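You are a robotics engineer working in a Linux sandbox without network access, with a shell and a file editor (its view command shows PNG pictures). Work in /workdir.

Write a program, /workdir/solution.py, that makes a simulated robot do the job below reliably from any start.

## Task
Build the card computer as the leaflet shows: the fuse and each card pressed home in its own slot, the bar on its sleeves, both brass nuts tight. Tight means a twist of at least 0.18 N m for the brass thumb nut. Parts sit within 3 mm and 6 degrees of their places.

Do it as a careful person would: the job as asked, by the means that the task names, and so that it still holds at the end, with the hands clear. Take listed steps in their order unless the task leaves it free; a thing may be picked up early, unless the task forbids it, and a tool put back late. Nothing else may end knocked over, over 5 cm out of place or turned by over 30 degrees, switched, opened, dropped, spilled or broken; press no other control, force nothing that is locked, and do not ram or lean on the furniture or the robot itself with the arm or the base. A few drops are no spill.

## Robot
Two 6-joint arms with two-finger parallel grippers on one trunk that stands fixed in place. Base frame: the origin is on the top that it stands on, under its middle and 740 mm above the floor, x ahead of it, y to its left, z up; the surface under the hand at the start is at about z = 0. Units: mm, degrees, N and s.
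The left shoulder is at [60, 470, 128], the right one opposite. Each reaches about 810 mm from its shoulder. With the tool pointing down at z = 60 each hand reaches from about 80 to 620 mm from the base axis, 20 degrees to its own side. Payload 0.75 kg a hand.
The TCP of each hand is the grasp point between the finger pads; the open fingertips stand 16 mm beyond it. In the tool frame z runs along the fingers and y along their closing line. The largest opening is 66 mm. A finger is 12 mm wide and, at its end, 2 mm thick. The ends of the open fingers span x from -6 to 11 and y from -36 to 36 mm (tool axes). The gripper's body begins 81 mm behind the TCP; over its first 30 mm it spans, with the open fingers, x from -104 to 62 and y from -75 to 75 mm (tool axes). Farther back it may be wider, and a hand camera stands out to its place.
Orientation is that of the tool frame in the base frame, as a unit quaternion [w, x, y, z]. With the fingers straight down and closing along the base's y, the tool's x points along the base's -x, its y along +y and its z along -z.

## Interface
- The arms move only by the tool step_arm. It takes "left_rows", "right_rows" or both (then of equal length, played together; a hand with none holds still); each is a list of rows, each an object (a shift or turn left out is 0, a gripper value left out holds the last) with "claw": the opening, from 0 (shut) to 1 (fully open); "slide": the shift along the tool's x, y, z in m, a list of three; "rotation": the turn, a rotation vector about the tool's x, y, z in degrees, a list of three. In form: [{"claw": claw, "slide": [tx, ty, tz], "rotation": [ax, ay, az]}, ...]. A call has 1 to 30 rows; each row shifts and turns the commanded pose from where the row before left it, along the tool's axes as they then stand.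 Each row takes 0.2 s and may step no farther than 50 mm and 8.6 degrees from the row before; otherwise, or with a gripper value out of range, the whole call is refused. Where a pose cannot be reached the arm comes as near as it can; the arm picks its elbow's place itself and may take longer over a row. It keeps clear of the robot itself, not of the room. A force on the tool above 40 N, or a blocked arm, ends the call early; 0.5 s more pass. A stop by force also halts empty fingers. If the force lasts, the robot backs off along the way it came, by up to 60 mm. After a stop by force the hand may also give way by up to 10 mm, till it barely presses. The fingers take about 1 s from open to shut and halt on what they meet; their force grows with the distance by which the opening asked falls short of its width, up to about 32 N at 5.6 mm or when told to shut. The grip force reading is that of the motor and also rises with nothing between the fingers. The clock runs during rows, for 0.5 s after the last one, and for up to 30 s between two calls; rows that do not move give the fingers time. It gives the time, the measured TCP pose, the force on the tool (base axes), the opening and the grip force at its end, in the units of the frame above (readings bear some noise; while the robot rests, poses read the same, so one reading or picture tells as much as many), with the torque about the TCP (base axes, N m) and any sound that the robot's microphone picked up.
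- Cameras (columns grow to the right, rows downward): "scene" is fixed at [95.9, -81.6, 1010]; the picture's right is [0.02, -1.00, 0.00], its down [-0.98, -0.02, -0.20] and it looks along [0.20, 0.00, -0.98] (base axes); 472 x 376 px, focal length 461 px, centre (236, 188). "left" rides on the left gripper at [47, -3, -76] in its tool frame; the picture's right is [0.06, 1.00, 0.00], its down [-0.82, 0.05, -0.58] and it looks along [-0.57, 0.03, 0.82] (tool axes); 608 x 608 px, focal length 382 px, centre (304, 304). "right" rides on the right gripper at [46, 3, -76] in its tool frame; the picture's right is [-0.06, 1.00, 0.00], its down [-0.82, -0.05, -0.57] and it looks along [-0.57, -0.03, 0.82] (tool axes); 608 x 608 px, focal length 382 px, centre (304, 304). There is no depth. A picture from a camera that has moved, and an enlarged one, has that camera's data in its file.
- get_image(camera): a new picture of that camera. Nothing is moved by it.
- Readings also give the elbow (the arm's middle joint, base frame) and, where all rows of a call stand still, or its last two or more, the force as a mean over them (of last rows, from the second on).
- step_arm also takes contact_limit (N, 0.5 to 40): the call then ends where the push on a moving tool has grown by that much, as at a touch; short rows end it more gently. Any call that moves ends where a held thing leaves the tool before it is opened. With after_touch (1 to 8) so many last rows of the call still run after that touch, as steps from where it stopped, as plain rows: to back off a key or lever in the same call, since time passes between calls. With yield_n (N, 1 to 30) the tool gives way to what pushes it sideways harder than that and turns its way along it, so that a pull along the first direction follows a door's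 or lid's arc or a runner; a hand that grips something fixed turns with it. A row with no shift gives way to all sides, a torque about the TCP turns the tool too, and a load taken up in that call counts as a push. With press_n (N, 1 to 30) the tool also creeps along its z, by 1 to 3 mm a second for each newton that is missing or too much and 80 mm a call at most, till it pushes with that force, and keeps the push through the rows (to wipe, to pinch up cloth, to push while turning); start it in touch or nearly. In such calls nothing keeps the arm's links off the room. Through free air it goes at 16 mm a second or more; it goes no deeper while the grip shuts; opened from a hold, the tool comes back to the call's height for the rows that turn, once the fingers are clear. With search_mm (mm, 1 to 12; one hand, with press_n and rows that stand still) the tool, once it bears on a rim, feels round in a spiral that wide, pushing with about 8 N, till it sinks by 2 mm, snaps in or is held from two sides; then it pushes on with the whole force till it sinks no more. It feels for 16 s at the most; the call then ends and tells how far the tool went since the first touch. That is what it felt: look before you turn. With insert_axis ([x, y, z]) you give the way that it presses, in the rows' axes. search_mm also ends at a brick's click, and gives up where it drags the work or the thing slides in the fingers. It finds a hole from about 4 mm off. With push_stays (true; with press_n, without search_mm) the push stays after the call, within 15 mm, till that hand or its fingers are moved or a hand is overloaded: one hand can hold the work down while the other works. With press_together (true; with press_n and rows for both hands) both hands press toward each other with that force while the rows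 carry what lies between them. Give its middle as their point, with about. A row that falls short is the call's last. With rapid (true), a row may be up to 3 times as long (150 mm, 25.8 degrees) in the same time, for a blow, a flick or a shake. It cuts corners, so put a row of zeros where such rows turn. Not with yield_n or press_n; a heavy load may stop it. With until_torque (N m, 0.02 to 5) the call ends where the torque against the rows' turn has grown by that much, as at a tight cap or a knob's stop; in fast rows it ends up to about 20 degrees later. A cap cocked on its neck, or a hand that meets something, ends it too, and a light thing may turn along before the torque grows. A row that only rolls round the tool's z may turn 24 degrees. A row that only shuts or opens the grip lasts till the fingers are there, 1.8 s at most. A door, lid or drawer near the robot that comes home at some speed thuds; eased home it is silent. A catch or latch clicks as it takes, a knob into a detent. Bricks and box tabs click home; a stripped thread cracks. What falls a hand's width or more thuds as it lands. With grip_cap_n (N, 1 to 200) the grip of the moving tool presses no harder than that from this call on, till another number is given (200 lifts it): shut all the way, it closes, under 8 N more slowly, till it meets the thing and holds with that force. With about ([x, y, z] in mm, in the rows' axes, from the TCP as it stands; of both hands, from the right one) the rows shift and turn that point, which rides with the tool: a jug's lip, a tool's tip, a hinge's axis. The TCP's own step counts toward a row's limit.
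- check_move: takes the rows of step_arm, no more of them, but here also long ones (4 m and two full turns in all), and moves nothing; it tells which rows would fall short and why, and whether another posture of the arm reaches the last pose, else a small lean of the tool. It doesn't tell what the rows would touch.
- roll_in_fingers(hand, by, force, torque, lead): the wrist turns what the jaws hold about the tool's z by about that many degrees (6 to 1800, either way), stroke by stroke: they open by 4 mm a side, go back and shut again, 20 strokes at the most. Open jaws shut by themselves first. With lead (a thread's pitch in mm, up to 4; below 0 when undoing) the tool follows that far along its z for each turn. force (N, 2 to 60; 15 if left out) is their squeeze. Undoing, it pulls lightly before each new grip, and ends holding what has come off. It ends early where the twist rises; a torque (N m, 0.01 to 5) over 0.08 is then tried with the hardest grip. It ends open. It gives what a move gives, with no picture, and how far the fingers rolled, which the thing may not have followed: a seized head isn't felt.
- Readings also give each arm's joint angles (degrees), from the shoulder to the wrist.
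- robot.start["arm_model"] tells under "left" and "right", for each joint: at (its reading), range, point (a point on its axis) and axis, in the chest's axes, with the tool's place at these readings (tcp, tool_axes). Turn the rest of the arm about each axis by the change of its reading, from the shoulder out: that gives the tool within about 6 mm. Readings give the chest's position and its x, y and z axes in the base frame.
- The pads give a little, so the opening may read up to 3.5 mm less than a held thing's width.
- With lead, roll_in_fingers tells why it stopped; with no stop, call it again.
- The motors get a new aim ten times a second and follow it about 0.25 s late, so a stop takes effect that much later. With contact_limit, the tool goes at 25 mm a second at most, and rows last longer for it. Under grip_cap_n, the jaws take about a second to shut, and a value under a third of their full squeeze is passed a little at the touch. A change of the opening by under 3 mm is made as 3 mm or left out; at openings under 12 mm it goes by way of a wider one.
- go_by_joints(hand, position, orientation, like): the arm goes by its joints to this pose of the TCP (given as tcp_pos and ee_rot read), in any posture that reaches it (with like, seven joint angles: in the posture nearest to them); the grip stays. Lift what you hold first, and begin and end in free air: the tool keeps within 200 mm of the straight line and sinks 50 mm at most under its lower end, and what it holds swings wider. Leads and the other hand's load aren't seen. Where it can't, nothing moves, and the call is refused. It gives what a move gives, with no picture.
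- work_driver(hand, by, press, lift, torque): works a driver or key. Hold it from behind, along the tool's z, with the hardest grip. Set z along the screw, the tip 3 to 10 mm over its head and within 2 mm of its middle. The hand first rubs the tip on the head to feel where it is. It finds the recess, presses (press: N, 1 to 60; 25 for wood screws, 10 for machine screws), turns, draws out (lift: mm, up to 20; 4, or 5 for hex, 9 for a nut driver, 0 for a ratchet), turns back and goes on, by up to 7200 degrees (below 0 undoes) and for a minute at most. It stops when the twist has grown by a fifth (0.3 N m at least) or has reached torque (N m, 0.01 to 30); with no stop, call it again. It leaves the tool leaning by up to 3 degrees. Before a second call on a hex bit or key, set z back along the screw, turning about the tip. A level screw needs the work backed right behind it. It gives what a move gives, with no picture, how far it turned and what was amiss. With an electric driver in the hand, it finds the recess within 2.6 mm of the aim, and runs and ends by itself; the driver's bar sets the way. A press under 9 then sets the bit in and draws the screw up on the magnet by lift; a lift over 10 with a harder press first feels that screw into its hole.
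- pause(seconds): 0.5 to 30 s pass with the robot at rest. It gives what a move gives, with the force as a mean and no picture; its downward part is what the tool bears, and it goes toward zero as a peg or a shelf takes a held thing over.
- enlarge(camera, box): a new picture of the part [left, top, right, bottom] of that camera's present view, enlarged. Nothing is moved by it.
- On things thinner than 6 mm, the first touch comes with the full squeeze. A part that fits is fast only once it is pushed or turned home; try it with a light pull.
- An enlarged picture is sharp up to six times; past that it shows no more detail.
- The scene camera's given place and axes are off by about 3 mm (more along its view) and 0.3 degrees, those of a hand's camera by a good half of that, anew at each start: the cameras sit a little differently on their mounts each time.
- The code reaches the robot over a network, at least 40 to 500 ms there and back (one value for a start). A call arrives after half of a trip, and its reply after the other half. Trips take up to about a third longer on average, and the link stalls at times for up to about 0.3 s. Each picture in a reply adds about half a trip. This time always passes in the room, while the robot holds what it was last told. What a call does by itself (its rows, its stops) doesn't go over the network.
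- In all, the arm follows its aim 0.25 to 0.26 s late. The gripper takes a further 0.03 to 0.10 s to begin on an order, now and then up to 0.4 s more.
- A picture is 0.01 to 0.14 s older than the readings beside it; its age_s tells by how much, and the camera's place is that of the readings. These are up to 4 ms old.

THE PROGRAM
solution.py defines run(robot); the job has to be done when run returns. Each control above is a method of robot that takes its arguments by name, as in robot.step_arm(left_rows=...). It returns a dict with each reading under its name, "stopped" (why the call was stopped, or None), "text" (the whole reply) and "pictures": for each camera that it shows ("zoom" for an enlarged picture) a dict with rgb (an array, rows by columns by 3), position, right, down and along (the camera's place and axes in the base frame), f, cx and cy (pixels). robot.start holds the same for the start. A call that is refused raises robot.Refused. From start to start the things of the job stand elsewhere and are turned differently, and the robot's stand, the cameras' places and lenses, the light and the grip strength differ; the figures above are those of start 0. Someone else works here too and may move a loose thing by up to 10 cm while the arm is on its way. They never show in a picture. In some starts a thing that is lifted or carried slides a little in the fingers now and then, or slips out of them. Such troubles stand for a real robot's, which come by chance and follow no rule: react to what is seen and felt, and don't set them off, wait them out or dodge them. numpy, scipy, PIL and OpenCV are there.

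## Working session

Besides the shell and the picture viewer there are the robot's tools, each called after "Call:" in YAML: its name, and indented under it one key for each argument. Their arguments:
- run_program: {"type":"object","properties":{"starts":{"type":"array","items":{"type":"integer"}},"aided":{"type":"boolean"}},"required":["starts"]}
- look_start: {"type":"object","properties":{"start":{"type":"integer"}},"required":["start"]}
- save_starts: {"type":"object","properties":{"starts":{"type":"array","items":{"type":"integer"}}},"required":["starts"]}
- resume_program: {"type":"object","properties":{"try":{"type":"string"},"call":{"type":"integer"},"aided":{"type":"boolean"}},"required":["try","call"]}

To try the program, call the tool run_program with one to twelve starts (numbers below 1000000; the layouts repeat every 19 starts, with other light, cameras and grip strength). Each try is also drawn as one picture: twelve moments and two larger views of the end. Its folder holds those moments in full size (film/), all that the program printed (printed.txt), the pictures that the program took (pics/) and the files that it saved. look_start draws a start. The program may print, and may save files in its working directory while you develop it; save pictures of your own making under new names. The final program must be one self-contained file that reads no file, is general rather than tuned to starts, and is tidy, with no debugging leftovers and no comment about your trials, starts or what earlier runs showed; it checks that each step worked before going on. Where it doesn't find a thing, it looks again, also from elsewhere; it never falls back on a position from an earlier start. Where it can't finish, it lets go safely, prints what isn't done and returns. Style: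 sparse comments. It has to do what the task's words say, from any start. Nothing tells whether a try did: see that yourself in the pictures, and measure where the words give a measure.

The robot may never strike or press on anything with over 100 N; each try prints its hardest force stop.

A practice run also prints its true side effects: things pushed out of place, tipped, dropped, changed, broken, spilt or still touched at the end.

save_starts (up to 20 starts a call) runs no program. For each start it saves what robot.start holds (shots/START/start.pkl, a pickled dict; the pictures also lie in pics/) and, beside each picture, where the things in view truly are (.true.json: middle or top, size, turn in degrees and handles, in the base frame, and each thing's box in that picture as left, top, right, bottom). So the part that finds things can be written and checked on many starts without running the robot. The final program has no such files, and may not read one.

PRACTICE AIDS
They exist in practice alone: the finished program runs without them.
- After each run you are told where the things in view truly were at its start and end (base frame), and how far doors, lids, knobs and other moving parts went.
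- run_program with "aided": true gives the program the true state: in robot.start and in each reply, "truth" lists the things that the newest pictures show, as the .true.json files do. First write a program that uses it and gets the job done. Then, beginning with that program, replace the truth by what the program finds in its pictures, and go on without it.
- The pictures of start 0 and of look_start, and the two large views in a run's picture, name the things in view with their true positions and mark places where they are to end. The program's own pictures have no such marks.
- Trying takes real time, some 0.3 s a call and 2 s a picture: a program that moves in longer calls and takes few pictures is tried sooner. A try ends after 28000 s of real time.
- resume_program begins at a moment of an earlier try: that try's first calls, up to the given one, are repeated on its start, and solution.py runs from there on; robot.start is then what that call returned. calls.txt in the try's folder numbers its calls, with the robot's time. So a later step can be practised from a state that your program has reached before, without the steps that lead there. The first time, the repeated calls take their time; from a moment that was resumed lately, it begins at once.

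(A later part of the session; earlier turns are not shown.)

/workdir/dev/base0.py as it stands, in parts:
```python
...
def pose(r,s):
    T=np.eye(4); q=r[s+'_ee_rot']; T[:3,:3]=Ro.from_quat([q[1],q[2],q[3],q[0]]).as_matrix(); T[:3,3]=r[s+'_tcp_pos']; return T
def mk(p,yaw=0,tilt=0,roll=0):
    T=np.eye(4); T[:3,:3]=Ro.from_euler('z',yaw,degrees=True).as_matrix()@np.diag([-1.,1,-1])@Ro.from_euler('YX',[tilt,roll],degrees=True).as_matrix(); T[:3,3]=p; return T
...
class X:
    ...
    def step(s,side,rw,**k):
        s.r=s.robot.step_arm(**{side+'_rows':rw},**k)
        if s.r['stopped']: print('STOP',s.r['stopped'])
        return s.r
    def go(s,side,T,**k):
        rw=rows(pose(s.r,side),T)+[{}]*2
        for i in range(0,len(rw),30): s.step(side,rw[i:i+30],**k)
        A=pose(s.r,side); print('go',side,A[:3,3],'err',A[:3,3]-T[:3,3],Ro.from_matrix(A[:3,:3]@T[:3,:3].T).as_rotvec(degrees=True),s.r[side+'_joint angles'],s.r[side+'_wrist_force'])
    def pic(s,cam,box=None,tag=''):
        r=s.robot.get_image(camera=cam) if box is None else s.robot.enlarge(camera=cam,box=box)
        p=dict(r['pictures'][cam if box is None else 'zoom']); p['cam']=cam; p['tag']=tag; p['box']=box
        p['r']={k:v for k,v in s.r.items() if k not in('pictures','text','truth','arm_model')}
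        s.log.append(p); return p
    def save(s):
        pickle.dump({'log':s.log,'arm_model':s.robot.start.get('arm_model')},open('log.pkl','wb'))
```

Call:
save_starts:
  starts: [19,20,21,22,23,24,25,26,27,28,29,30,31,32,33,34,35,36,37]

```text
shots/19: start.pkl, pics/000_scene.true.json, pics/000_right.true.json, pics/000_left.true.json
shots/20: start.pkl, pics/000_scene.true.json, pics/000_right.true.json, pics/000_left.true.json
shots/21: start.pkl, pics/000_scene.true.json, pics/000_right.true.json, pics/000_left.true.json
shots/22: start.pkl, pics/000_scene.true.json, pics/000_right.true.json, pics/000_left.true.json
shots/23: start.pkl, pics/000_scene.true.json, pics/000_right.true.json, pics/000_left.true.json
shots/24: start.pkl, pics/000_scene.true.json, pics/000_right.true.json, pics/000_left.true.json
shots/25: start.pkl, pics/000_scene.true.json, pics/000_right.true.json, pics/000_left.true.json
shots/26: start.pkl, pics/000_scene.true.json, pics/000_right.true.json, pics/000_left.true.json
shots/27: start.pkl, pics/000_scene.true.json, pics/000_right.true.json, pics/000_left.true.json
shots/28: start.pkl, pics/000_scene.true.json, pics/000_right.true.json, pics/000_left.true.json
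shots/29: start.pkl, pics/000_scene.true.json, pics/000_right.true.json, pics/000_left.true.json
shots/30: start.pkl, pics/000_scene.true.json, pics/000_right.true.json, pics/000_left.true.json
shots/31: start.pkl, pics/000_scene.true.json, pics/000_right.true.json, pics/000_left.true.json
shots/32: start.pkl, pics/000_scene.true.json, pics/000_right.true.json, pics/000_left.true.json
shots/33: start.pkl, pics/000_scene.true.json, pics/000_right.true.json, pics/000_left.true.json
shots/34: start.pkl, pics/000_scene.true.json, pics/000_right.true.json, pics/000_left.true.json
shots/35: start.pkl, pics/000_scene.true.json, pics/000_right.true.json, pics/000_left.true.json
shots/36: start.pkl, pics/000_scene.true.json, pics/000_right.true.json, pics/000_left.true.json
shots/37: start.pkl, pics/000_scene.true.json, pics/000_right.true.json, pics/000_left.true.json
```

```bash
cd /workdir; python3 -c "
import json,pickle,numpy as np
def get(i):
    seen={}
    for c in ['scene','left','right']:
        for th in json.load(open(f'shots/{i}/pics/000_{c}.true.json'))['things']: seen.setdefault(th['name'],set()).add((tuple(th['centre']),th['yaw']))
    return seen
for i in range(19):
    a,b=get(i),get(i+19)
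    d=pickle.load(open(f'shots/{i+19}/start.pkl','rb'))
    print(i,[(k,a[k],b[k]) for k in a if k in b and a[k]!=b[k] and 'black' not in k],d['pictures']['scene']['position'],d['right_tcp_pos'],d['pictures']['right']['f'])
" | cut -c1-330
```

```text
0 [] [ 144.9 -787.6  610.2] [298.4, -191.2, 308.6] 381.9
1 [] [-238.7  544.8  906. ] [337.0, -346.7, 261.3] 381.9
2 [('holding bar', {((286.0, -262.0, 18.0), -98.0)}, {((287.0, -262.0, 18.0), -98.0)}), ('processor card', {((289.0, 90.0, 44.0), -102.0)}, {((289.0, 91.0, 44.0), -102.0)}), ('green blade fuse', {((217.0, -183.0, 4.0), 0.0)}, {((218.0, -183.0, 4.0), 0.0)}), ('pink bar rest', {((286.0, -262.0, 7.0), -98.0)}, {((287.0, -262.0, 7.0
3 [('sound card', {((347.0, 84.0, 44.0), -94.0)}, {((347.0, 83.0, 44.0), -94.0)}), ('serial card', {((283.0, 89.0, 44.0), -94.0)}, {((283.0, 88.0, 44.0), -94.0)}), ('brass thumb nut', {((427.0, -343.0, 7.0), -11.0), ((362.0, -336.0, 7.0), 25.0)}, {((427.0, -344.0, 7.0), -11.0), ((362.0, -336.0, 7.0), 25.0)})] [ 161.3 -644.8  797
4 [] [-529.7  575.   838.3] [376.0, -339.8, 260.8] 381.9
5 [('spacer sleeve', {((346.0, 112.0, 46.0), 89.0), ((345.0, 66.0, 46.0), 89.0)}, {((345.0, 67.0, 46.0), 89.0), ((346.0, 113.0, 46.0), 89.0)}), ('video card', {((148.0, 11.0, 44.0), -88.0)}, {((148.0, 12.0, 44.0), -88.0)}), ('green blade fuse', {((195.0, 113.0, 4.0), 161.0)}, {((195.0, 113.0, 4.0), 162.0)}), ('pink peg holder', 
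6 [] [ 78.9 453.6 851. ] [307.1, -177.7, 260.3] 381.9
7 [('spacer sleeve', {((393.0, -12.0, 46.0), 112.0)}, {((376.0, 30.0, 46.0), 112.0), ((393.0, -12.0, 46.0), 112.0)}), ('serial card', {((199.0, -34.0, 44.0), -86.0)}, {((199.0, -35.0, 44.0), -86.0)}), ('green blade fuse', {((542.0, -28.0, 4.0), -160.0)}, {((542.0, -29.0, 4.0), -160.0)}), ('brass thumb nut', {((133.0, -352.0, 7.0
8 [('spacer sleeve', {((464.0, 154.0, 46.0), 96.0), ((470.0, 109.0, 46.0), 96.0)}, {((464.0, 154.0, 46.0), 96.0), ((470.0, 108.0, 46.0), 96.0)})] [ -728.1 -1040.5  1089.1] [348.0, -232.8, 261.0] 381.9
9 [('sound card', {((264.0, 51.0, 44.0), -89.0)}, {((264.0, 50.0, 44.0), -89.0)}), ('green blade fuse', {((395.0, -188.0, 5.0), 111.0)}, {((394.0, -188.0, 5.0), 111.0)}), ('brass thumb nut', {((80.0, -206.0, 7.0), 149.0), ((278.0, -319.0, 7.0), 110.0)}, {((80.0, -207.0, 7.0), 149.0), ((278.0, -319.0, 7.0), 110.0)})] [-314.5 -706
10 [] [  14.6  -88.5 1000.7] [307.6, -175.6, 286.6] 381.9
11 [] [-599.1 -717.6  997.9] [398.8, -436.8, 261.5] 381.9
12 [] [-347.2 -867.3  904.9] [300.6, -187.2, 292.6] 381.9
13 [('holding bar', {((366.0, -251.0, 18.0), -73.0)}, {((366.0, -252.0, 18.0), -73.0)}), ('brass thumb nut', {((176.0, -92.0, 7.0), 63.0), ((121.0, -236.0, 7.0), -126.0)}, {((176.0, -92.0, 7.0), 63.0), ((121.0, -236.0, 7.0), -127.0)}), ('pink bar rest', {((366.0, -251.0, 7.0), -73.0)}, {((366.0, -252.0, 7.0), -73.0)})] [-178.1 -
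14 [('holding bar', {((312.0, -233.0, 18.0), -95.0)}, {((312.0, -232.0, 18.0), -95.0)}), ('processor card', {((228.0, 57.0, 44.0), -79.0)}, {((228.0, 58.0, 44.0), -79.0)}), ('brass thumb nut', {((334.0, -365.0, 7.0), 152.0), ((361.0, -314.0, 7.0), -30.0)}, {((361.0, -313.0, 7.0), -30.0), ((334.0, -365.0, 7.0), 152.0)})] [-288.2 
15 [('brass thumb nut', {((392.0, -343.0, 7.0), -110.0), ((147.0, -245.0, 7.0), 118.0)}, {((392.0, -343.0, 7.0), -110.0)})] [ -181.  -1148.2  1294.2] [309.2, -173.8, 280.9] 381.9
16 [] [-181.8  533.7  954.6] [316.7, -359.7, 261.7] 381.9
17 [] [ 18.5 462.2 835.6] [319.4, -152.8, 260.2] 381.9
18 [('green blade fuse', {((385.0, 176.0, 4.0), 99.0)}, {((385.0, 177.0, 4.0), 99.0)})] [-384.8 -619.2  640.8] [301.9, -185.3, 260.5] 381.9
```

```bash
cd /workdir
cat > dev/reach.py <<'EOF'
import json,pickle,numpy as np
from scipy.spatial.transform import Rotation as Ro
B={i:(340,-100) for i in range(19)}; B.update({1:(290,-150),4:(290,-150),18:(290,-150),5:(240,-150),7:(340,-200),16:(340,-200),11:(290,-200)})
def get(i):
    seen={}
    for j in (i,i+19):
      for c in ['scene','left','right']:
        for th in json.load(open(f'shots/{j}/pics/000_{c}.true.json'))['things']: 
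            l=seen.setdefault(th['name'],[])
            if all(np.linalg.norm(np.subtract(th['centre'],o['centre']))>5 for o in l): l.append(th)
    return seen
if __name__=='__main__':
    m=pickle.load(open('shots/0/start.pkl','rb'))['arm_model']['right']; P=np.array(m['point'])
    L1,L2,L3=np.linalg.norm(P[3]-P[1]),np.linalg.norm(P[5]-P[3]),np.linalg.norm(m['tcp']-P[5]); print(L1,L2,L3)
    Rm=L1+L2-12
    def ok(s,p,d,t):
        w=np.array(p,float)+L3*np.r_[np.sin(np.radians(t))*np.array(d),np.cos(np.radians(t))]; return np.linalg.norm(w-[60,470*s,128])<Rm
    names='processor memory program video sound serial'.split()
    for i in range(19):
        T=get(i); out=[]
        for k,n in enumerate(names):
            c=T[n+' card'][0]; y=np.radians(c['yaw']); r=[]
            for s in (1,-1):
                d=-s*np.array([np.cos(y),np.sin(y)])
                r.append(next((t for t in range(0,91,5) if ok(s,c['centre'][:2]+[125],d,t) and ok(s,[B[i][0]+(k-2.5)*32,B[i][1],150],[0,s],t)),99))
            out.append('%2d/%2d'%tuple(r))
        for sl in T['spacer sleeve']:
          for X in (-112,112):
            r=[]
            for s in (1,-1):
                f=lambda p:(np.array([60,470*s])-p[:2])/np.linalg.norm(np.array([60,470*s])-p[:2])
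                a=sl['centre'][:2]+[120]; b=[B[i][0]+X,B[i][1],190]
                r.append(next((t for t in range(0,91,5) if ok(s,a,f(a),t) and ok(s,b,f(b),t)),99))
            out.append('| %2d/%2d'%tuple(r))
        print('%2d'%i,' '.join(out))
EOF
python3 dev/reach.py
```

```text
305.8699233334327 299.99176655368393 199.70783660137127
 0 20/25 20/10 25/40 30/15 35/35 45/20 | 20/55 | 45/55 | 20/45 | 45/45
 1 25/ 0 30/ 0 35/ 0 35/ 0 40/ 0 45/ 0 | 30/35 | 50/35 | 30/20 | 50/20
 2 20/15 20/10 25/20 30/15 35/15 45/15 | 20/45 | 45/45 | 20/30 | 45/30
 3 20/20 20/10 25/25 30/10 35/20 45/15 | 20/55 | 45/55 | 20/45 | 45/45
 4 25/ 0 30/ 0 35/ 5 35/ 0 40/ 0 45/ 0 | 30/20 | 50/20 | 30/10 | 50/10
 5 25/ 0 25/ 0 30/ 0 30/ 0 35/ 0 40/ 0 | 25/25 | 45/25 | 25/15 | 45/15
 6 20/ 5 20/ 0 25/15 30/ 0 35/10 45/ 0 | 20/45 | 45/45 | 20/35 | 45/35
 7 45/ 0 50/ 0 55/ 0 60/ 0 70/ 0 90/ 0 | 45/ 5 | 80/ 5 | 45/10 | 80/10
 8 20/20 20/ 5 25/30 30/10 35/25 45/15 | 20/55 | 45/55 | 20/45 | 45/45
 9 20/ 0 20/ 0 25/ 5 30/ 0 35/ 0 45/ 0 | 20/55 | 45/55 | 20/40 | 45/40
10 20/15 20/ 5 25/25 30/10 35/20 45/10 | 20/40 | 45/40 | 20/30 | 45/30
11 40/ 0 45/ 0 45/ 0 50/ 0 55/ 0 65/ 0 | 40/ 5 | 65/ 5 | 40/ 0 | 65/ 0
12 20/20 20/10 25/30 30/10 35/25 45/15 | 20/45 | 45/45 | 20/35 | 45/35
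13 20/30 20/ 5 25/55 30/15 35/40 45/20 | 20/50 | 45/50 | 20/40 | 45/40
14 20/ 0 20/ 0 25/10 30/ 0 35/ 5 45/ 0 | 20/55 | 45/55 | 20/40 | 45/40
15 20/25 20/ 0 25/55 30/ 5 35/40 45/15 | 20/60 | 45/60 | 20/45 | 45/45
16 45/ 0 50/ 0 55/ 0 60/ 0 70/ 0 90/ 0 | 45/25 | 80/25 | 45/15 | 80/15
17 20/30 20/ 0 25/65 30/10 35/45 45/20 | 20/40 | 45/40 | 20/30 | 45/30
18 25/ 0 30/ 0 35/ 0 35/ 0 40/ 0 45/ 0 | 30/30 | 50/30 | 30/20 | 50/20
```

```bash
cd /workdir; cat > dev/e2.py <<'EOF'
def aim(x,side,target,dist,yaw,tilt):
    T=mk([0,0,0],yaw,tilt); d=T[:3,:3]@np.array([-.36,0,.93]); cam=np.array(target)-d*dist
    T[:3,3]=cam-T[:3,:3]@np.array([46,0,-76.]); return T
def zoom(x,side,target,half,tag):
    p=x.pic(side,tag=tag); d=np.array(target)-p['position']; z=d@p['along']
    u=p['cx']+p['f']*(d@p['right'])/z; v=p['cy']+p['f']*(d@p['down'])/z; h=max(51,half*p['f']/z)
    u=np.clip(u,h,608-h); v=np.clip(v,h,608-h)
    x.pic(side,[int(u-h),int(v-h),int(u+h),int(v+h)],tag=tag)
def run(robot):
    x=X(robot)
    x.go('right',mk([130,-280,120],90,0))
    for o in (1,.75,.5,.25,0,1):
        x.step('right',[{'claw':o}]+[{}]*3); x.pic('right',tag='finger'); x.pic('right',[170,150,440,420],tag='finger')
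    x.go('right',mk([200,-250,220],90,0))
    for tag,t,half,views in [
        ('socket',(178,-198,25),30,[(190,0,10),(190,60,10),(190,110,0),(200,-60,0)]),
        ('rodtip',(180,-156,105),15,[(180,60,-10),(180,110,-10),(180,0,0)]),
        ('fuse',(444,-149,5),30,[(250,90,-15),(250,45,-10),(260,20,0)]),
        ('nut',(236,-366,7),22,[(170,90,0),(170,0,10),(170,-60,-10)]),
        ('bar',(282,-267,20),130,[(250,90,10),(260,0,10),(260,45,10)]),
        ('cards',(215,10,60),110,[(260,90,0),(250,60,-10),(260,20,0),(260,0,-15),(240,110,-10)]),
        ('pegs',(375,85,45),70,[(260,70,-20),(260,90,-25),(260,45,-25)])]:
        for dist,yaw,tilt in views:
            T=aim(x,'right',t,dist,yaw,tilt)
            if T[2,3]<135 and tag not in('nut',): T=aim(x,'right',t,dist+140-T[2,3],yaw,tilt)
            x.go('right',T); zoom(x,'right',t,half,tag)
        T=pose(x.r,'right'); T[2,3]=200; x.go('right',T)
    x.save()
EOF
sed -i "s/A=pose(s.r,side); print('go'.*/pass/" dev/base0.py; cat dev/base0.py dev/e2.py > solution.py
```

```text
(no output)
```

Call:
run_program:
  starts: [1]

```text
start 1: the program ran to its end; ended at 126 s after 99 calls; force stops 0; side effects: none; picture: runs/006_start1/film.png
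truly, at the start (base frame, mm): holding bar middle [282.0, -267.0, 18.0], turned -89.0 degrees; spacer sleeve middle [382.0, 119.0, 46.0], turned 74.0 degrees; spacer sleeve middle [369.0, 74.0, 46.0], turned 74.0 degrees; processor card middle [231.0, 17.0, 44.0], turned -92.0 degrees; memory card middle [135.0, 20.0, 44.0], turned -92.0 degrees; program card middle [295.0, 14.0, 44.0], turned -92.0 degrees; video card middle [167.0, 19.0, 44.0], turned -92.0 degrees; sound card middle [263.0, 15.0, 44.0], turned -92.0 degrees; serial card middle [199.0, 18.0, 44.0], turned -92.0 degrees; green blade fuse middle [444.0, -149.0, 4.0], turned -174.0 degrees; brass thumb nut middle [420.0, -356.0, 7.0], turned 129.0 degrees; brass thumb nut middle [236.0, -366.0, 7.0], turned 38.0 degrees; black thumb nut middle [285.0, 321.0, 79.0], turned -90.0 degrees; red scrap tray middle [355.0, 432.0, 14.0], turned -90.0 degrees; pink bar rest middle [282.0, -267.0, 7.0], turned -89.0 degrees; burnt regulator module middle [240.0, 412.0, 29.0], turned -90.0 degrees
truly, at the end (base frame, mm): holding bar middle [282.0, -267.0, 18.0], turned -89.0 degrees; spacer sleeve middle [382.0, 119.0, 46.0], turned 74.0 degrees; spacer sleeve middle [369.0, 74.0, 46.0], turned 74.0 degrees; processor card middle [231.0, 17.0, 44.0], turned -92.0 degrees; memory card middle [135.0, 20.0, 44.0], turned -92.0 degrees; program card middle [295.0, 14.0, 44.0], turned -92.0 degrees; video card middle [167.0, 19.0, 44.0], turned -92.0 degrees; sound card middle [263.0, 15.0, 44.0], turned -92.0 degrees; serial card middle [199.0, 18.0, 44.0], turned -92.0 degrees; green blade fuse middle [444.0, -149.0, 4.0], turned -174.0 degrees; brass thumb nut middle [420.0, -356.0, 7.0], turned 129.0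 degrees; brass thumb nut middle [236.0, -366.0, 7.0], turned 38.0 degrees; pink card holder middle [216.0, 17.0, 18.0], turned -92.0 degrees; pink peg holder middle [368.0, 70.0, 13.0], turned -106.0 degrees; black thumb nut middle [285.0, 321.0, 79.0], turned -90.0 degrees; red scrap tray middle [355.0, 432.0, 14.0], turned -90.0 degrees
```

```bash
cd /workdir; cat > dev/mos.py <<'EOF'
import cv2,numpy as np
def mosaic(ims,cols,size=None,out='pics/a.png',labels=None):
    ims=[cv2.resize(np.ascontiguousarray(i),(size,size),interpolation=cv2.INTER_AREA) if size else np.ascontiguousarray(i).copy() for i in ims]
    if labels:
        for i,l in zip(ims,labels): cv2.putText(i,str(l),(3,14),0,.5,(0,255,255),1)
    while len(ims)%cols: ims.append(np.zeros_like(ims[0]))
    cv2.imwrite(out,np.vstack([np.hstack(ims[i:i+cols]) for i in range(0,len(ims),cols)]))
EOF
python3 -c "
import sys; sys.path.insert(0,'dev')
from mos import *
import pickle
L=pickle.load(open('runs/006_start1/log.pkl','rb'))['log']
print([(i,p['tag'],p['r']['right_gripper_width']) for i,p in enumerate(L) if p['box'] is not None])
g=lambda i:(255*(L[i]['rgb'][:,:,::-1]/255)**.6).astype(np.uint8)
mosaic([g(0),g(4),g(8),g(5)],2)
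idx=[13,15,17,21,23,27,29,33,35,51,53,55]
mosaic([L[i]['rgb'][:,:,::-1] for i in idx],4,340,'pics/b.png',idx)
"
```

```text
[(1, 'finger', 66.0), (3, 'finger', 49.9), (5, 'finger', 33.0), (7, 'finger', 16.9), (9, 'finger', 0.0), (11, 'finger', 65.5), (13, 'socket', 65.5), (15, 'socket', 65.5), (17, 'socket', 65.5), (19, 'socket', 65.5), (21, 'rodtip', 65.5), (23, 'rodtip', 65.5), (25, 'rodtip', 65.5), (27, 'fuse', 65.5), (29, 'fuse', 65.5), (31, 'fuse', 65.5), (33, 'nut', 65.5), (35, 'nut', 65.5), (37, 'nut', 65.5), (39, 'bar', 65.5), (41, 'bar', 65.5), (43, 'bar', 65.5), (45, 'cards', 65.5), (47, 'cards', 65.5), (49, 'cards', 65.5), (51, 'cards', 65.5), (53, 'cards', 65.5), (55, 'pegs', 65.5), (57, 'pegs', 65.5), (59, 'pegs', 65.5)]
```

View /workdir/pics/a.png

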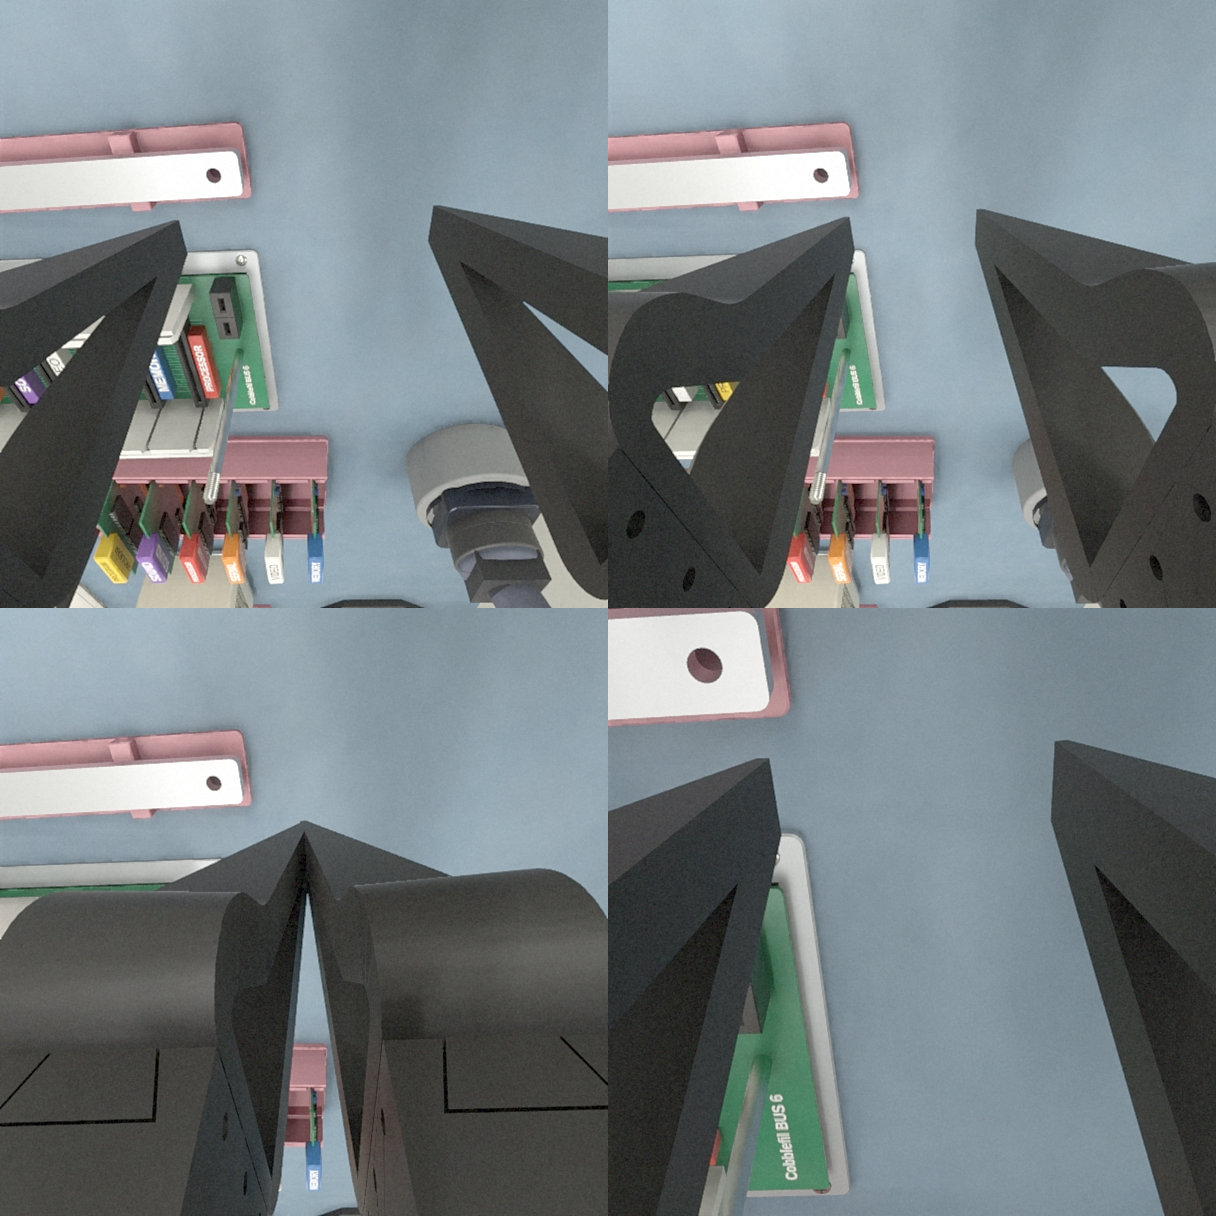

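View /workdir/pics/b.png

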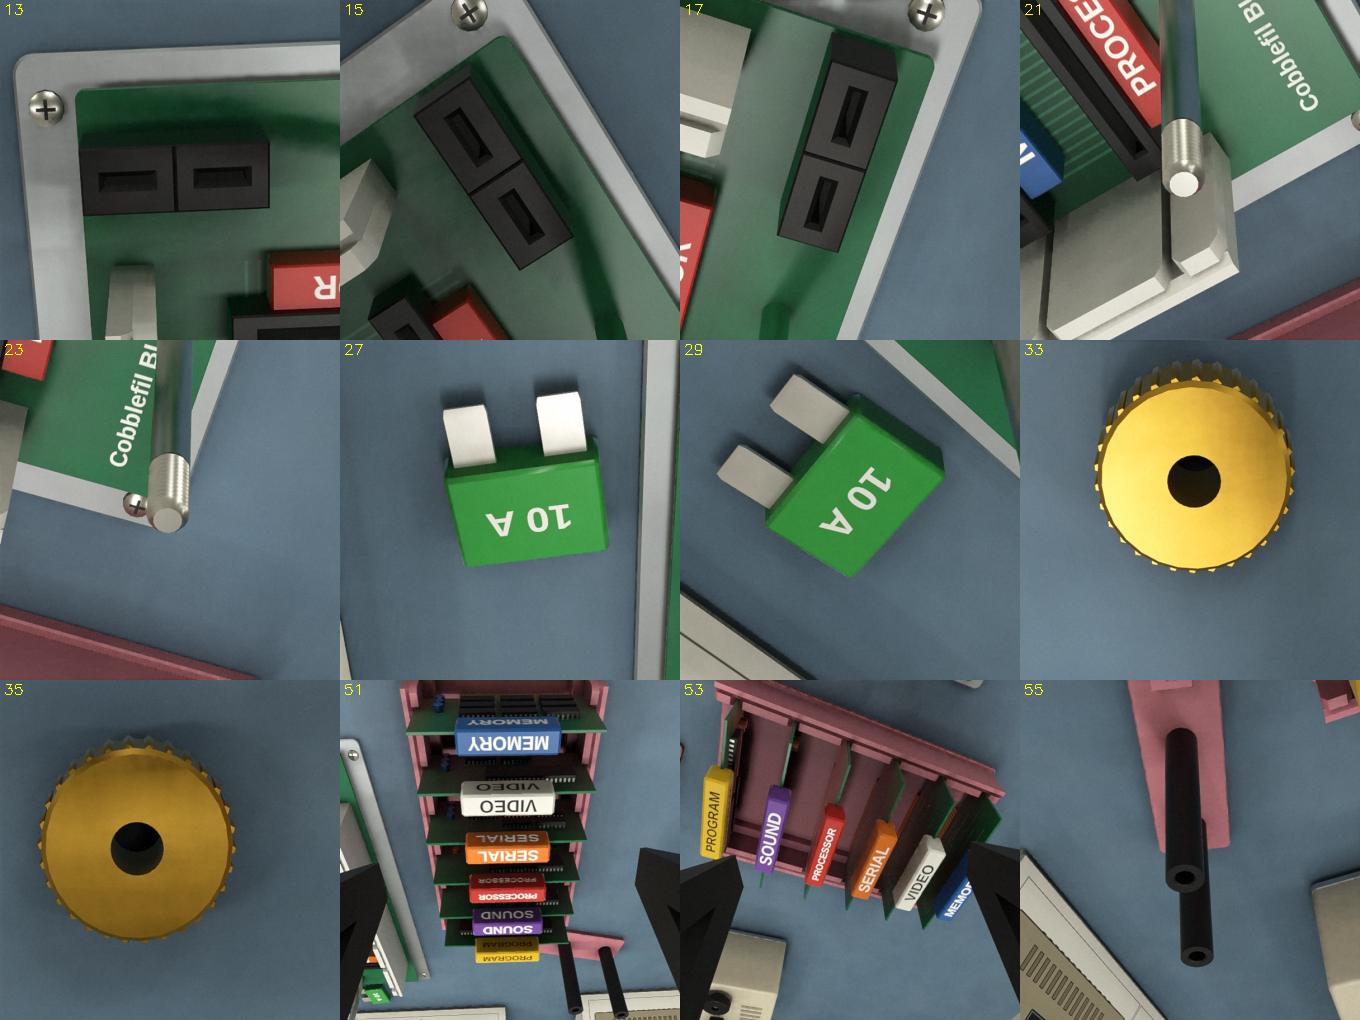

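```bash
cd /workdir; python3 - <<'EOF'
import sys; sys.path.insert(0,'dev')
from reach import *
pickle.dump({i:dict(get(i),board=B[i]) for i in range(19)},open('dev/layouts.pkl','wb'))
EOF
cat >> dev/base0.py <<'EOF'
def layout(robot):
    LL=pickle.load(open('/workdir/dev/layouts.pkl','rb'))
    def sc(i): return sum(any(np.linalg.norm(np.subtract(t['centre'],o['centre']))<3 for o in LL[i].get(t['name'],[])) for t in robot.start['truth'])
    return LL[max(LL,key=sc)]
def aim(target,dist,yaw,tilt):
    T=mk([0,0,0],yaw,tilt); d=T[:3,:3]@np.array([-.36,0,.93]); cam=np.array(target)-d*dist
    T[:3,3]=cam-T[:3,:3]@np.array([46,0,-76.]); return T
def zoom(x,side,target,half,tag):
    p=x.pic(side,tag=tag); d=np.array(target)-p['position']; z=d@p['along']; H,W=p['rgb'].shape[:2]
    u=p['cx']+p['f']*(d@p['right'])/z; v=p['cy']+p['f']*(d@p['down'])/z; h=min(max(51,half*p['f']/z),H/2)
    u=np.clip(u,h,W-h); v=np.clip(v,h,H-h)
    x.pic(side,[int(u-h),int(v-h),int(u+h),int(v+h)],tag=tag)
EOF
cat > dev/e3.py <<'EOF'
def run(robot):
    x=X(robot); lay=layout(robot); bx,by=lay['board']; rng=np.random.default_rng(1)
    x.go('left',mk([250,380,300],-30,0))
    for yaw,o in ((0,1),(90,1),(45,.2)):
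        x.go('right',mk([250,-200,250],yaw,0)); x.step('right',[{'claw':o}]); zoom(x,'scene',(250,-200,320),130,'grip')
    x.step('right',[{'claw':1}])
    for side,s in (('right',-1),('left',1)):
        n=0; sh=np.array([60,470*s,128])
        for k in range(3000):
            if side=='right': yaw=rng.uniform(-10,120); tilt=rng.uniform(-45,20)
            else: yaw=rng.uniform(-120,-30); tilt=rng.uniform(-45,0)
            T=aim((bx+rng.uniform(-70,70),by+rng.uniform(-30,30),20),rng.uniform(220,400),yaw,tilt)
            w=T[:3,3]-200*T[:3,2]
            if T[2,3]<165 or T[2,3]>300 or not 300<np.linalg.norm(w-sh)<595 or np.hypot(*T[:2,3])<170 or np.hypot(*w[:2])<170: continue
            x.go(side,T); x.pic(side,tag='cal'); n+=1
            if n==(26 if side=='right' else 18): break
        x.go(side,mk([250,380*s,300],-30*s,0))
    x.log[0]['board']=(bx,by)
    x.save()
EOF
cat dev/base0.py dev/e3.py > solution.py
```

```text
(no output)
```

Call:
run_program:
  starts: [15,7,4]
  aided: true

```text
start 15: the program ran to its end; ended at 137 s after 104 calls; force stops 0; side effects: none; picture: runs/007_start15/film.png
truly, at the start (base frame, mm): holding bar middle [311.0, -240.0, 18.0], turned -107.0 degrees; spacer sleeve middle [461.0, 166.0, 46.0], turned 79.0 degrees; spacer sleeve middle [452.0, 121.0, 46.0], turned 79.0 degrees; processor card middle [255.0, 108.0, 44.0], turned -58.0 degrees; memory card middle [174.0, 57.0, 44.0], turned -58.0 degrees; program card middle [309.0, 142.0, 44.0], turned -58.0 degrees; video card middle [201.0, 74.0, 44.0], turned -58.0 degrees; sound card middle [282.0, 125.0, 44.0], turned -58.0 degrees; serial card middle [228.0, 91.0, 44.0], turned -58.0 degrees; green blade fuse middle [465.0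, -171.0, 8.0], turned 37.0 degrees; brass thumb nut middle [147.0, -245.0, 7.0], turned 118.0 degrees; brass thumb nut middle [392.0, -343.0, 7.0], turned -110.0 degrees; black thumb nut middle [335.0, 255.0, 79.0], turned -90.0 degrees; pink bar rest middle [311.0, -240.0, 7.0], turned -107.0 degrees; pink card holder middle [242.0, 100.0, 18.0], turned -58.0 degrees; pink peg holder middle [452.0, 117.0, 13.0], turned -101.0 degrees
truly, at the end (base frame, mm): holding bar middle [311.0, -240.0, 18.0], turned -107.0 degrees; spacer sleeve middle [461.0, 166.0, 46.0], turned 79.0 degrees; spacer sleeve middle [452.0, 121.0, 46.0], turned 79.0 degrees; processor card middle [255.0, 108.0, 44.0], turned -58.0 degrees; memory card middle [174.0, 57.0, 44.0], turned -58.0 degrees; program card middle [309.0, 142.0, 44.0], turned -58.0 degrees; video card middle [201.0, 74.0, 44.0], turned -58.0 degrees; sound card middle [282.0, 125.0, 44.0], turned -58.0 degrees; serial card middle [228.0, 91.0, 44.0], turned -58.0 degrees; green blade fuse middle [465.0, -171.0, 8.0], turned 37.0 degrees; brass thumb nut middle [147.0, -245.0, 7.0], turned 118.0 degrees; brass thumb nut middle [392.0, -343.0, 7.0], turned -110.0 degrees; black thumb nut middle [335.0, 255.0, 79.0], turned -90.0 degrees; power supply cover middle [335.0, 313.0, 53.0], turned -90.0 degrees; power supply chassis middle [335.0, 313.0, 42.0], turned -90.0 degrees; pink bar rest middle [311.0, -240.0, 7.0], turned -107.0 degrees

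start 7: the program ran to its end; ended at 132 s after 104 calls; force stops 0; side effects: none; picture: runs/007_start7/film.png
truly, at the start (base frame, mm): holding bar middle [352.0, -353.0, 18.0], turned -97.0 degrees; spacer sleeve middle [393.0, -12.0, 46.0], turned 112.0 degrees; processor card middle [231.0, -32.0, 44.0], turned -86.0 degrees; memory card middle [135.0, -39.0, 44.0], turned -86.0 degrees; program card middle [294.0, -28.0, 44.0], turned -86.0 degrees; video card middle [167.0, -37.0, 44.0], turned -86.0 degrees; sound card middle [263.0, -30.0, 44.0], turned -86.0 degrees; serial card middle [199.0, -34.0, 44.0], turned -86.0 degrees; green blade fuse middle [542.0, -28.0, 4.0], turned -160.0 degrees; brass thumb nut middle [128.0, -186.0, 7.0], turned 82.0 degrees; brass thumb nut middle [133.0, -352.0, 7.0], turned 138.0 degrees; burnt regulator module middle [290.0, 363.0, 29.0], turned -90.0 degrees; black thumb nut middle [335.0, 271.0, 79.0], turned -90.0 degrees; pink module holder middle [285.0, 366.0, 11.0], turned -90.0 degrees; pink bar rest middle [352.0, -353.0, 7.0], turned -97.0 degrees; red scrap tray middle [405.0, 383.0, 14.0], turned -90.0 degrees
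truly, at the end (base frame, mm): holding bar middle [352.0, -353.0, 18.0], turned -97.0 degrees; spacer sleeve middle [376.0, 31.0, 46.0], turned 112.0 degrees; spacer sleeve middle [393.0, -12.0, 46.0], turned 112.0 degrees; processor card middle [231.0, -32.0, 44.0], turned -86.0 degrees; memory card middle [135.0, -39.0, 44.0], turned -86.0 degrees; program card middle [294.0, -28.0, 44.0], turned -86.0 degrees; video card middle [167.0, -37.0, 44.0], turned -86.0 degrees; sound card middle [263.0, -30.0, 44.0], turned -86.0 degrees; serial card middle [199.0, -34.0, 44.0], turned -86.0 degrees; green blade fuse middle [542.0, -28.0, 4.0], turned -160.0 degrees; brass thumb nut middle [128.0, -186.0, 7.0], turned 82.0 degrees; brass thumb nut middle [133.0, -352.0, 7.0], turned 138.0 degrees; pink module holder middle [285.0, 366.0, 11.0], turned -90.0 degrees; pink bar rest middle [352.0, -353.0, 7.0], turned -97.0 degrees; power supply cover middle [335.0, 213.0, 53.0], turned -90.0 degrees; black thumb nut middle [335.0, 155.0, 79.0], turned -90.0 degrees

start 4: the program ran to its end; ended at 124 s after 104 calls; force stops 0; side effects: none; picture: runs/007_start4/film.png
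truly, at the start (base frame, mm): holding bar middle [291.0, -296.0, 18.0], turned -93.0 degrees; spacer sleeve middle [399.0, 63.0, 46.0], turned 92.0 degrees; spacer sleeve middle [401.0, 18.0, 46.0], turned 92.0 degrees; processor card middle [286.0, 27.0, 44.0], turned -90.0 degrees; memory card middle [190.0, 26.0, 44.0], turned -90.0 degrees; program card middle [350.0, 27.0, 44.0], turned -90.0 degrees; video card middle [222.0, 26.0, 44.0], turned -90.0 degrees; sound card middle [318.0, 27.0, 44.0], turned -90.0 degrees; serial card middle [254.0, 26.0, 44.0], turned -90.0 degrees; green blade fuse middle [96.0, -46.0, 4.0], turned 127.0 degrees; brass thumb nut middle [82.0, -187.0, 7.0], turned -146.0 degrees; brass thumb nut middle [141.0, -370.0, 7.0], turned 73.0 degrees; pink card holder middle [271.0, 27.0, 18.0], turned -90.0 degrees; black thumb nut middle [285.0, 205.0, 79.0], turned -90.0 degrees; pink peg holder middle [401.0, 14.0, 13.0], turned -88.0 degrees; power supply cover middle [285.0, 263.0, 53.0], turned -90.0 degrees
truly, at the end (base frame, mm): holding bar middle [291.0, -296.0, 18.0], turned -93.0 degrees; spacer sleeve middle [399.0, 63.0, 46.0], turned 92.0 degrees; spacer sleeve middle [401.0, 18.0, 46.0], turned 92.0 degrees; processor card middle [286.0, 27.0, 44.0], turned -90.0 degrees; memory card middle [190.0, 26.0, 44.0], turned -90.0 degrees; program card middle [350.0, 27.0, 44.0], turned -90.0 degrees; video card middle [222.0, 26.0, 44.0], turned -90.0 degrees; sound card middle [318.0, 27.0, 44.0], turned -90.0 degrees; serial card middle [254.0, 26.0, 44.0], turned -90.0 degrees; green blade fuse middle [96.0, -46.0, 4.0], turned 127.0 degrees; brass thumb nut middle [82.0, -187.0, 7.0], turned -146.0 degrees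; brass thumb nut middle [141.0, -370.0, 7.0], turned 73.0 degrees; power supply cover middle [285.0, 263.0, 53.0], turned -90.0 degrees; black thumb nut middle [285.0, 205.0, 79.0], turned -90.0 degrees; power supply chassis middle [285.0, 263.0, 42.0], turned -90.0 degrees; pink bar rest middle [291.0, -296.0, 7.0], turned -93.0 degrees
```

```bash
cd /workdir; python3 -c "
import sys; sys.path.insert(0,'dev')
from mos import *
import pickle
L=pickle.load(open('runs/007_start15/log.pkl','rb'))['log']
print([L[i]['rgb'].shape for i in (1,3,5)])
g=lambda i:(255*(L[i]['rgb'][:,:,::-1]/255)**.55).astype(np.uint8)
mosaic([g(1),g(3),g(5)],3)
"
```

```text
[(376, 472, 3), (376, 472, 3), (376, 472, 3)]
```

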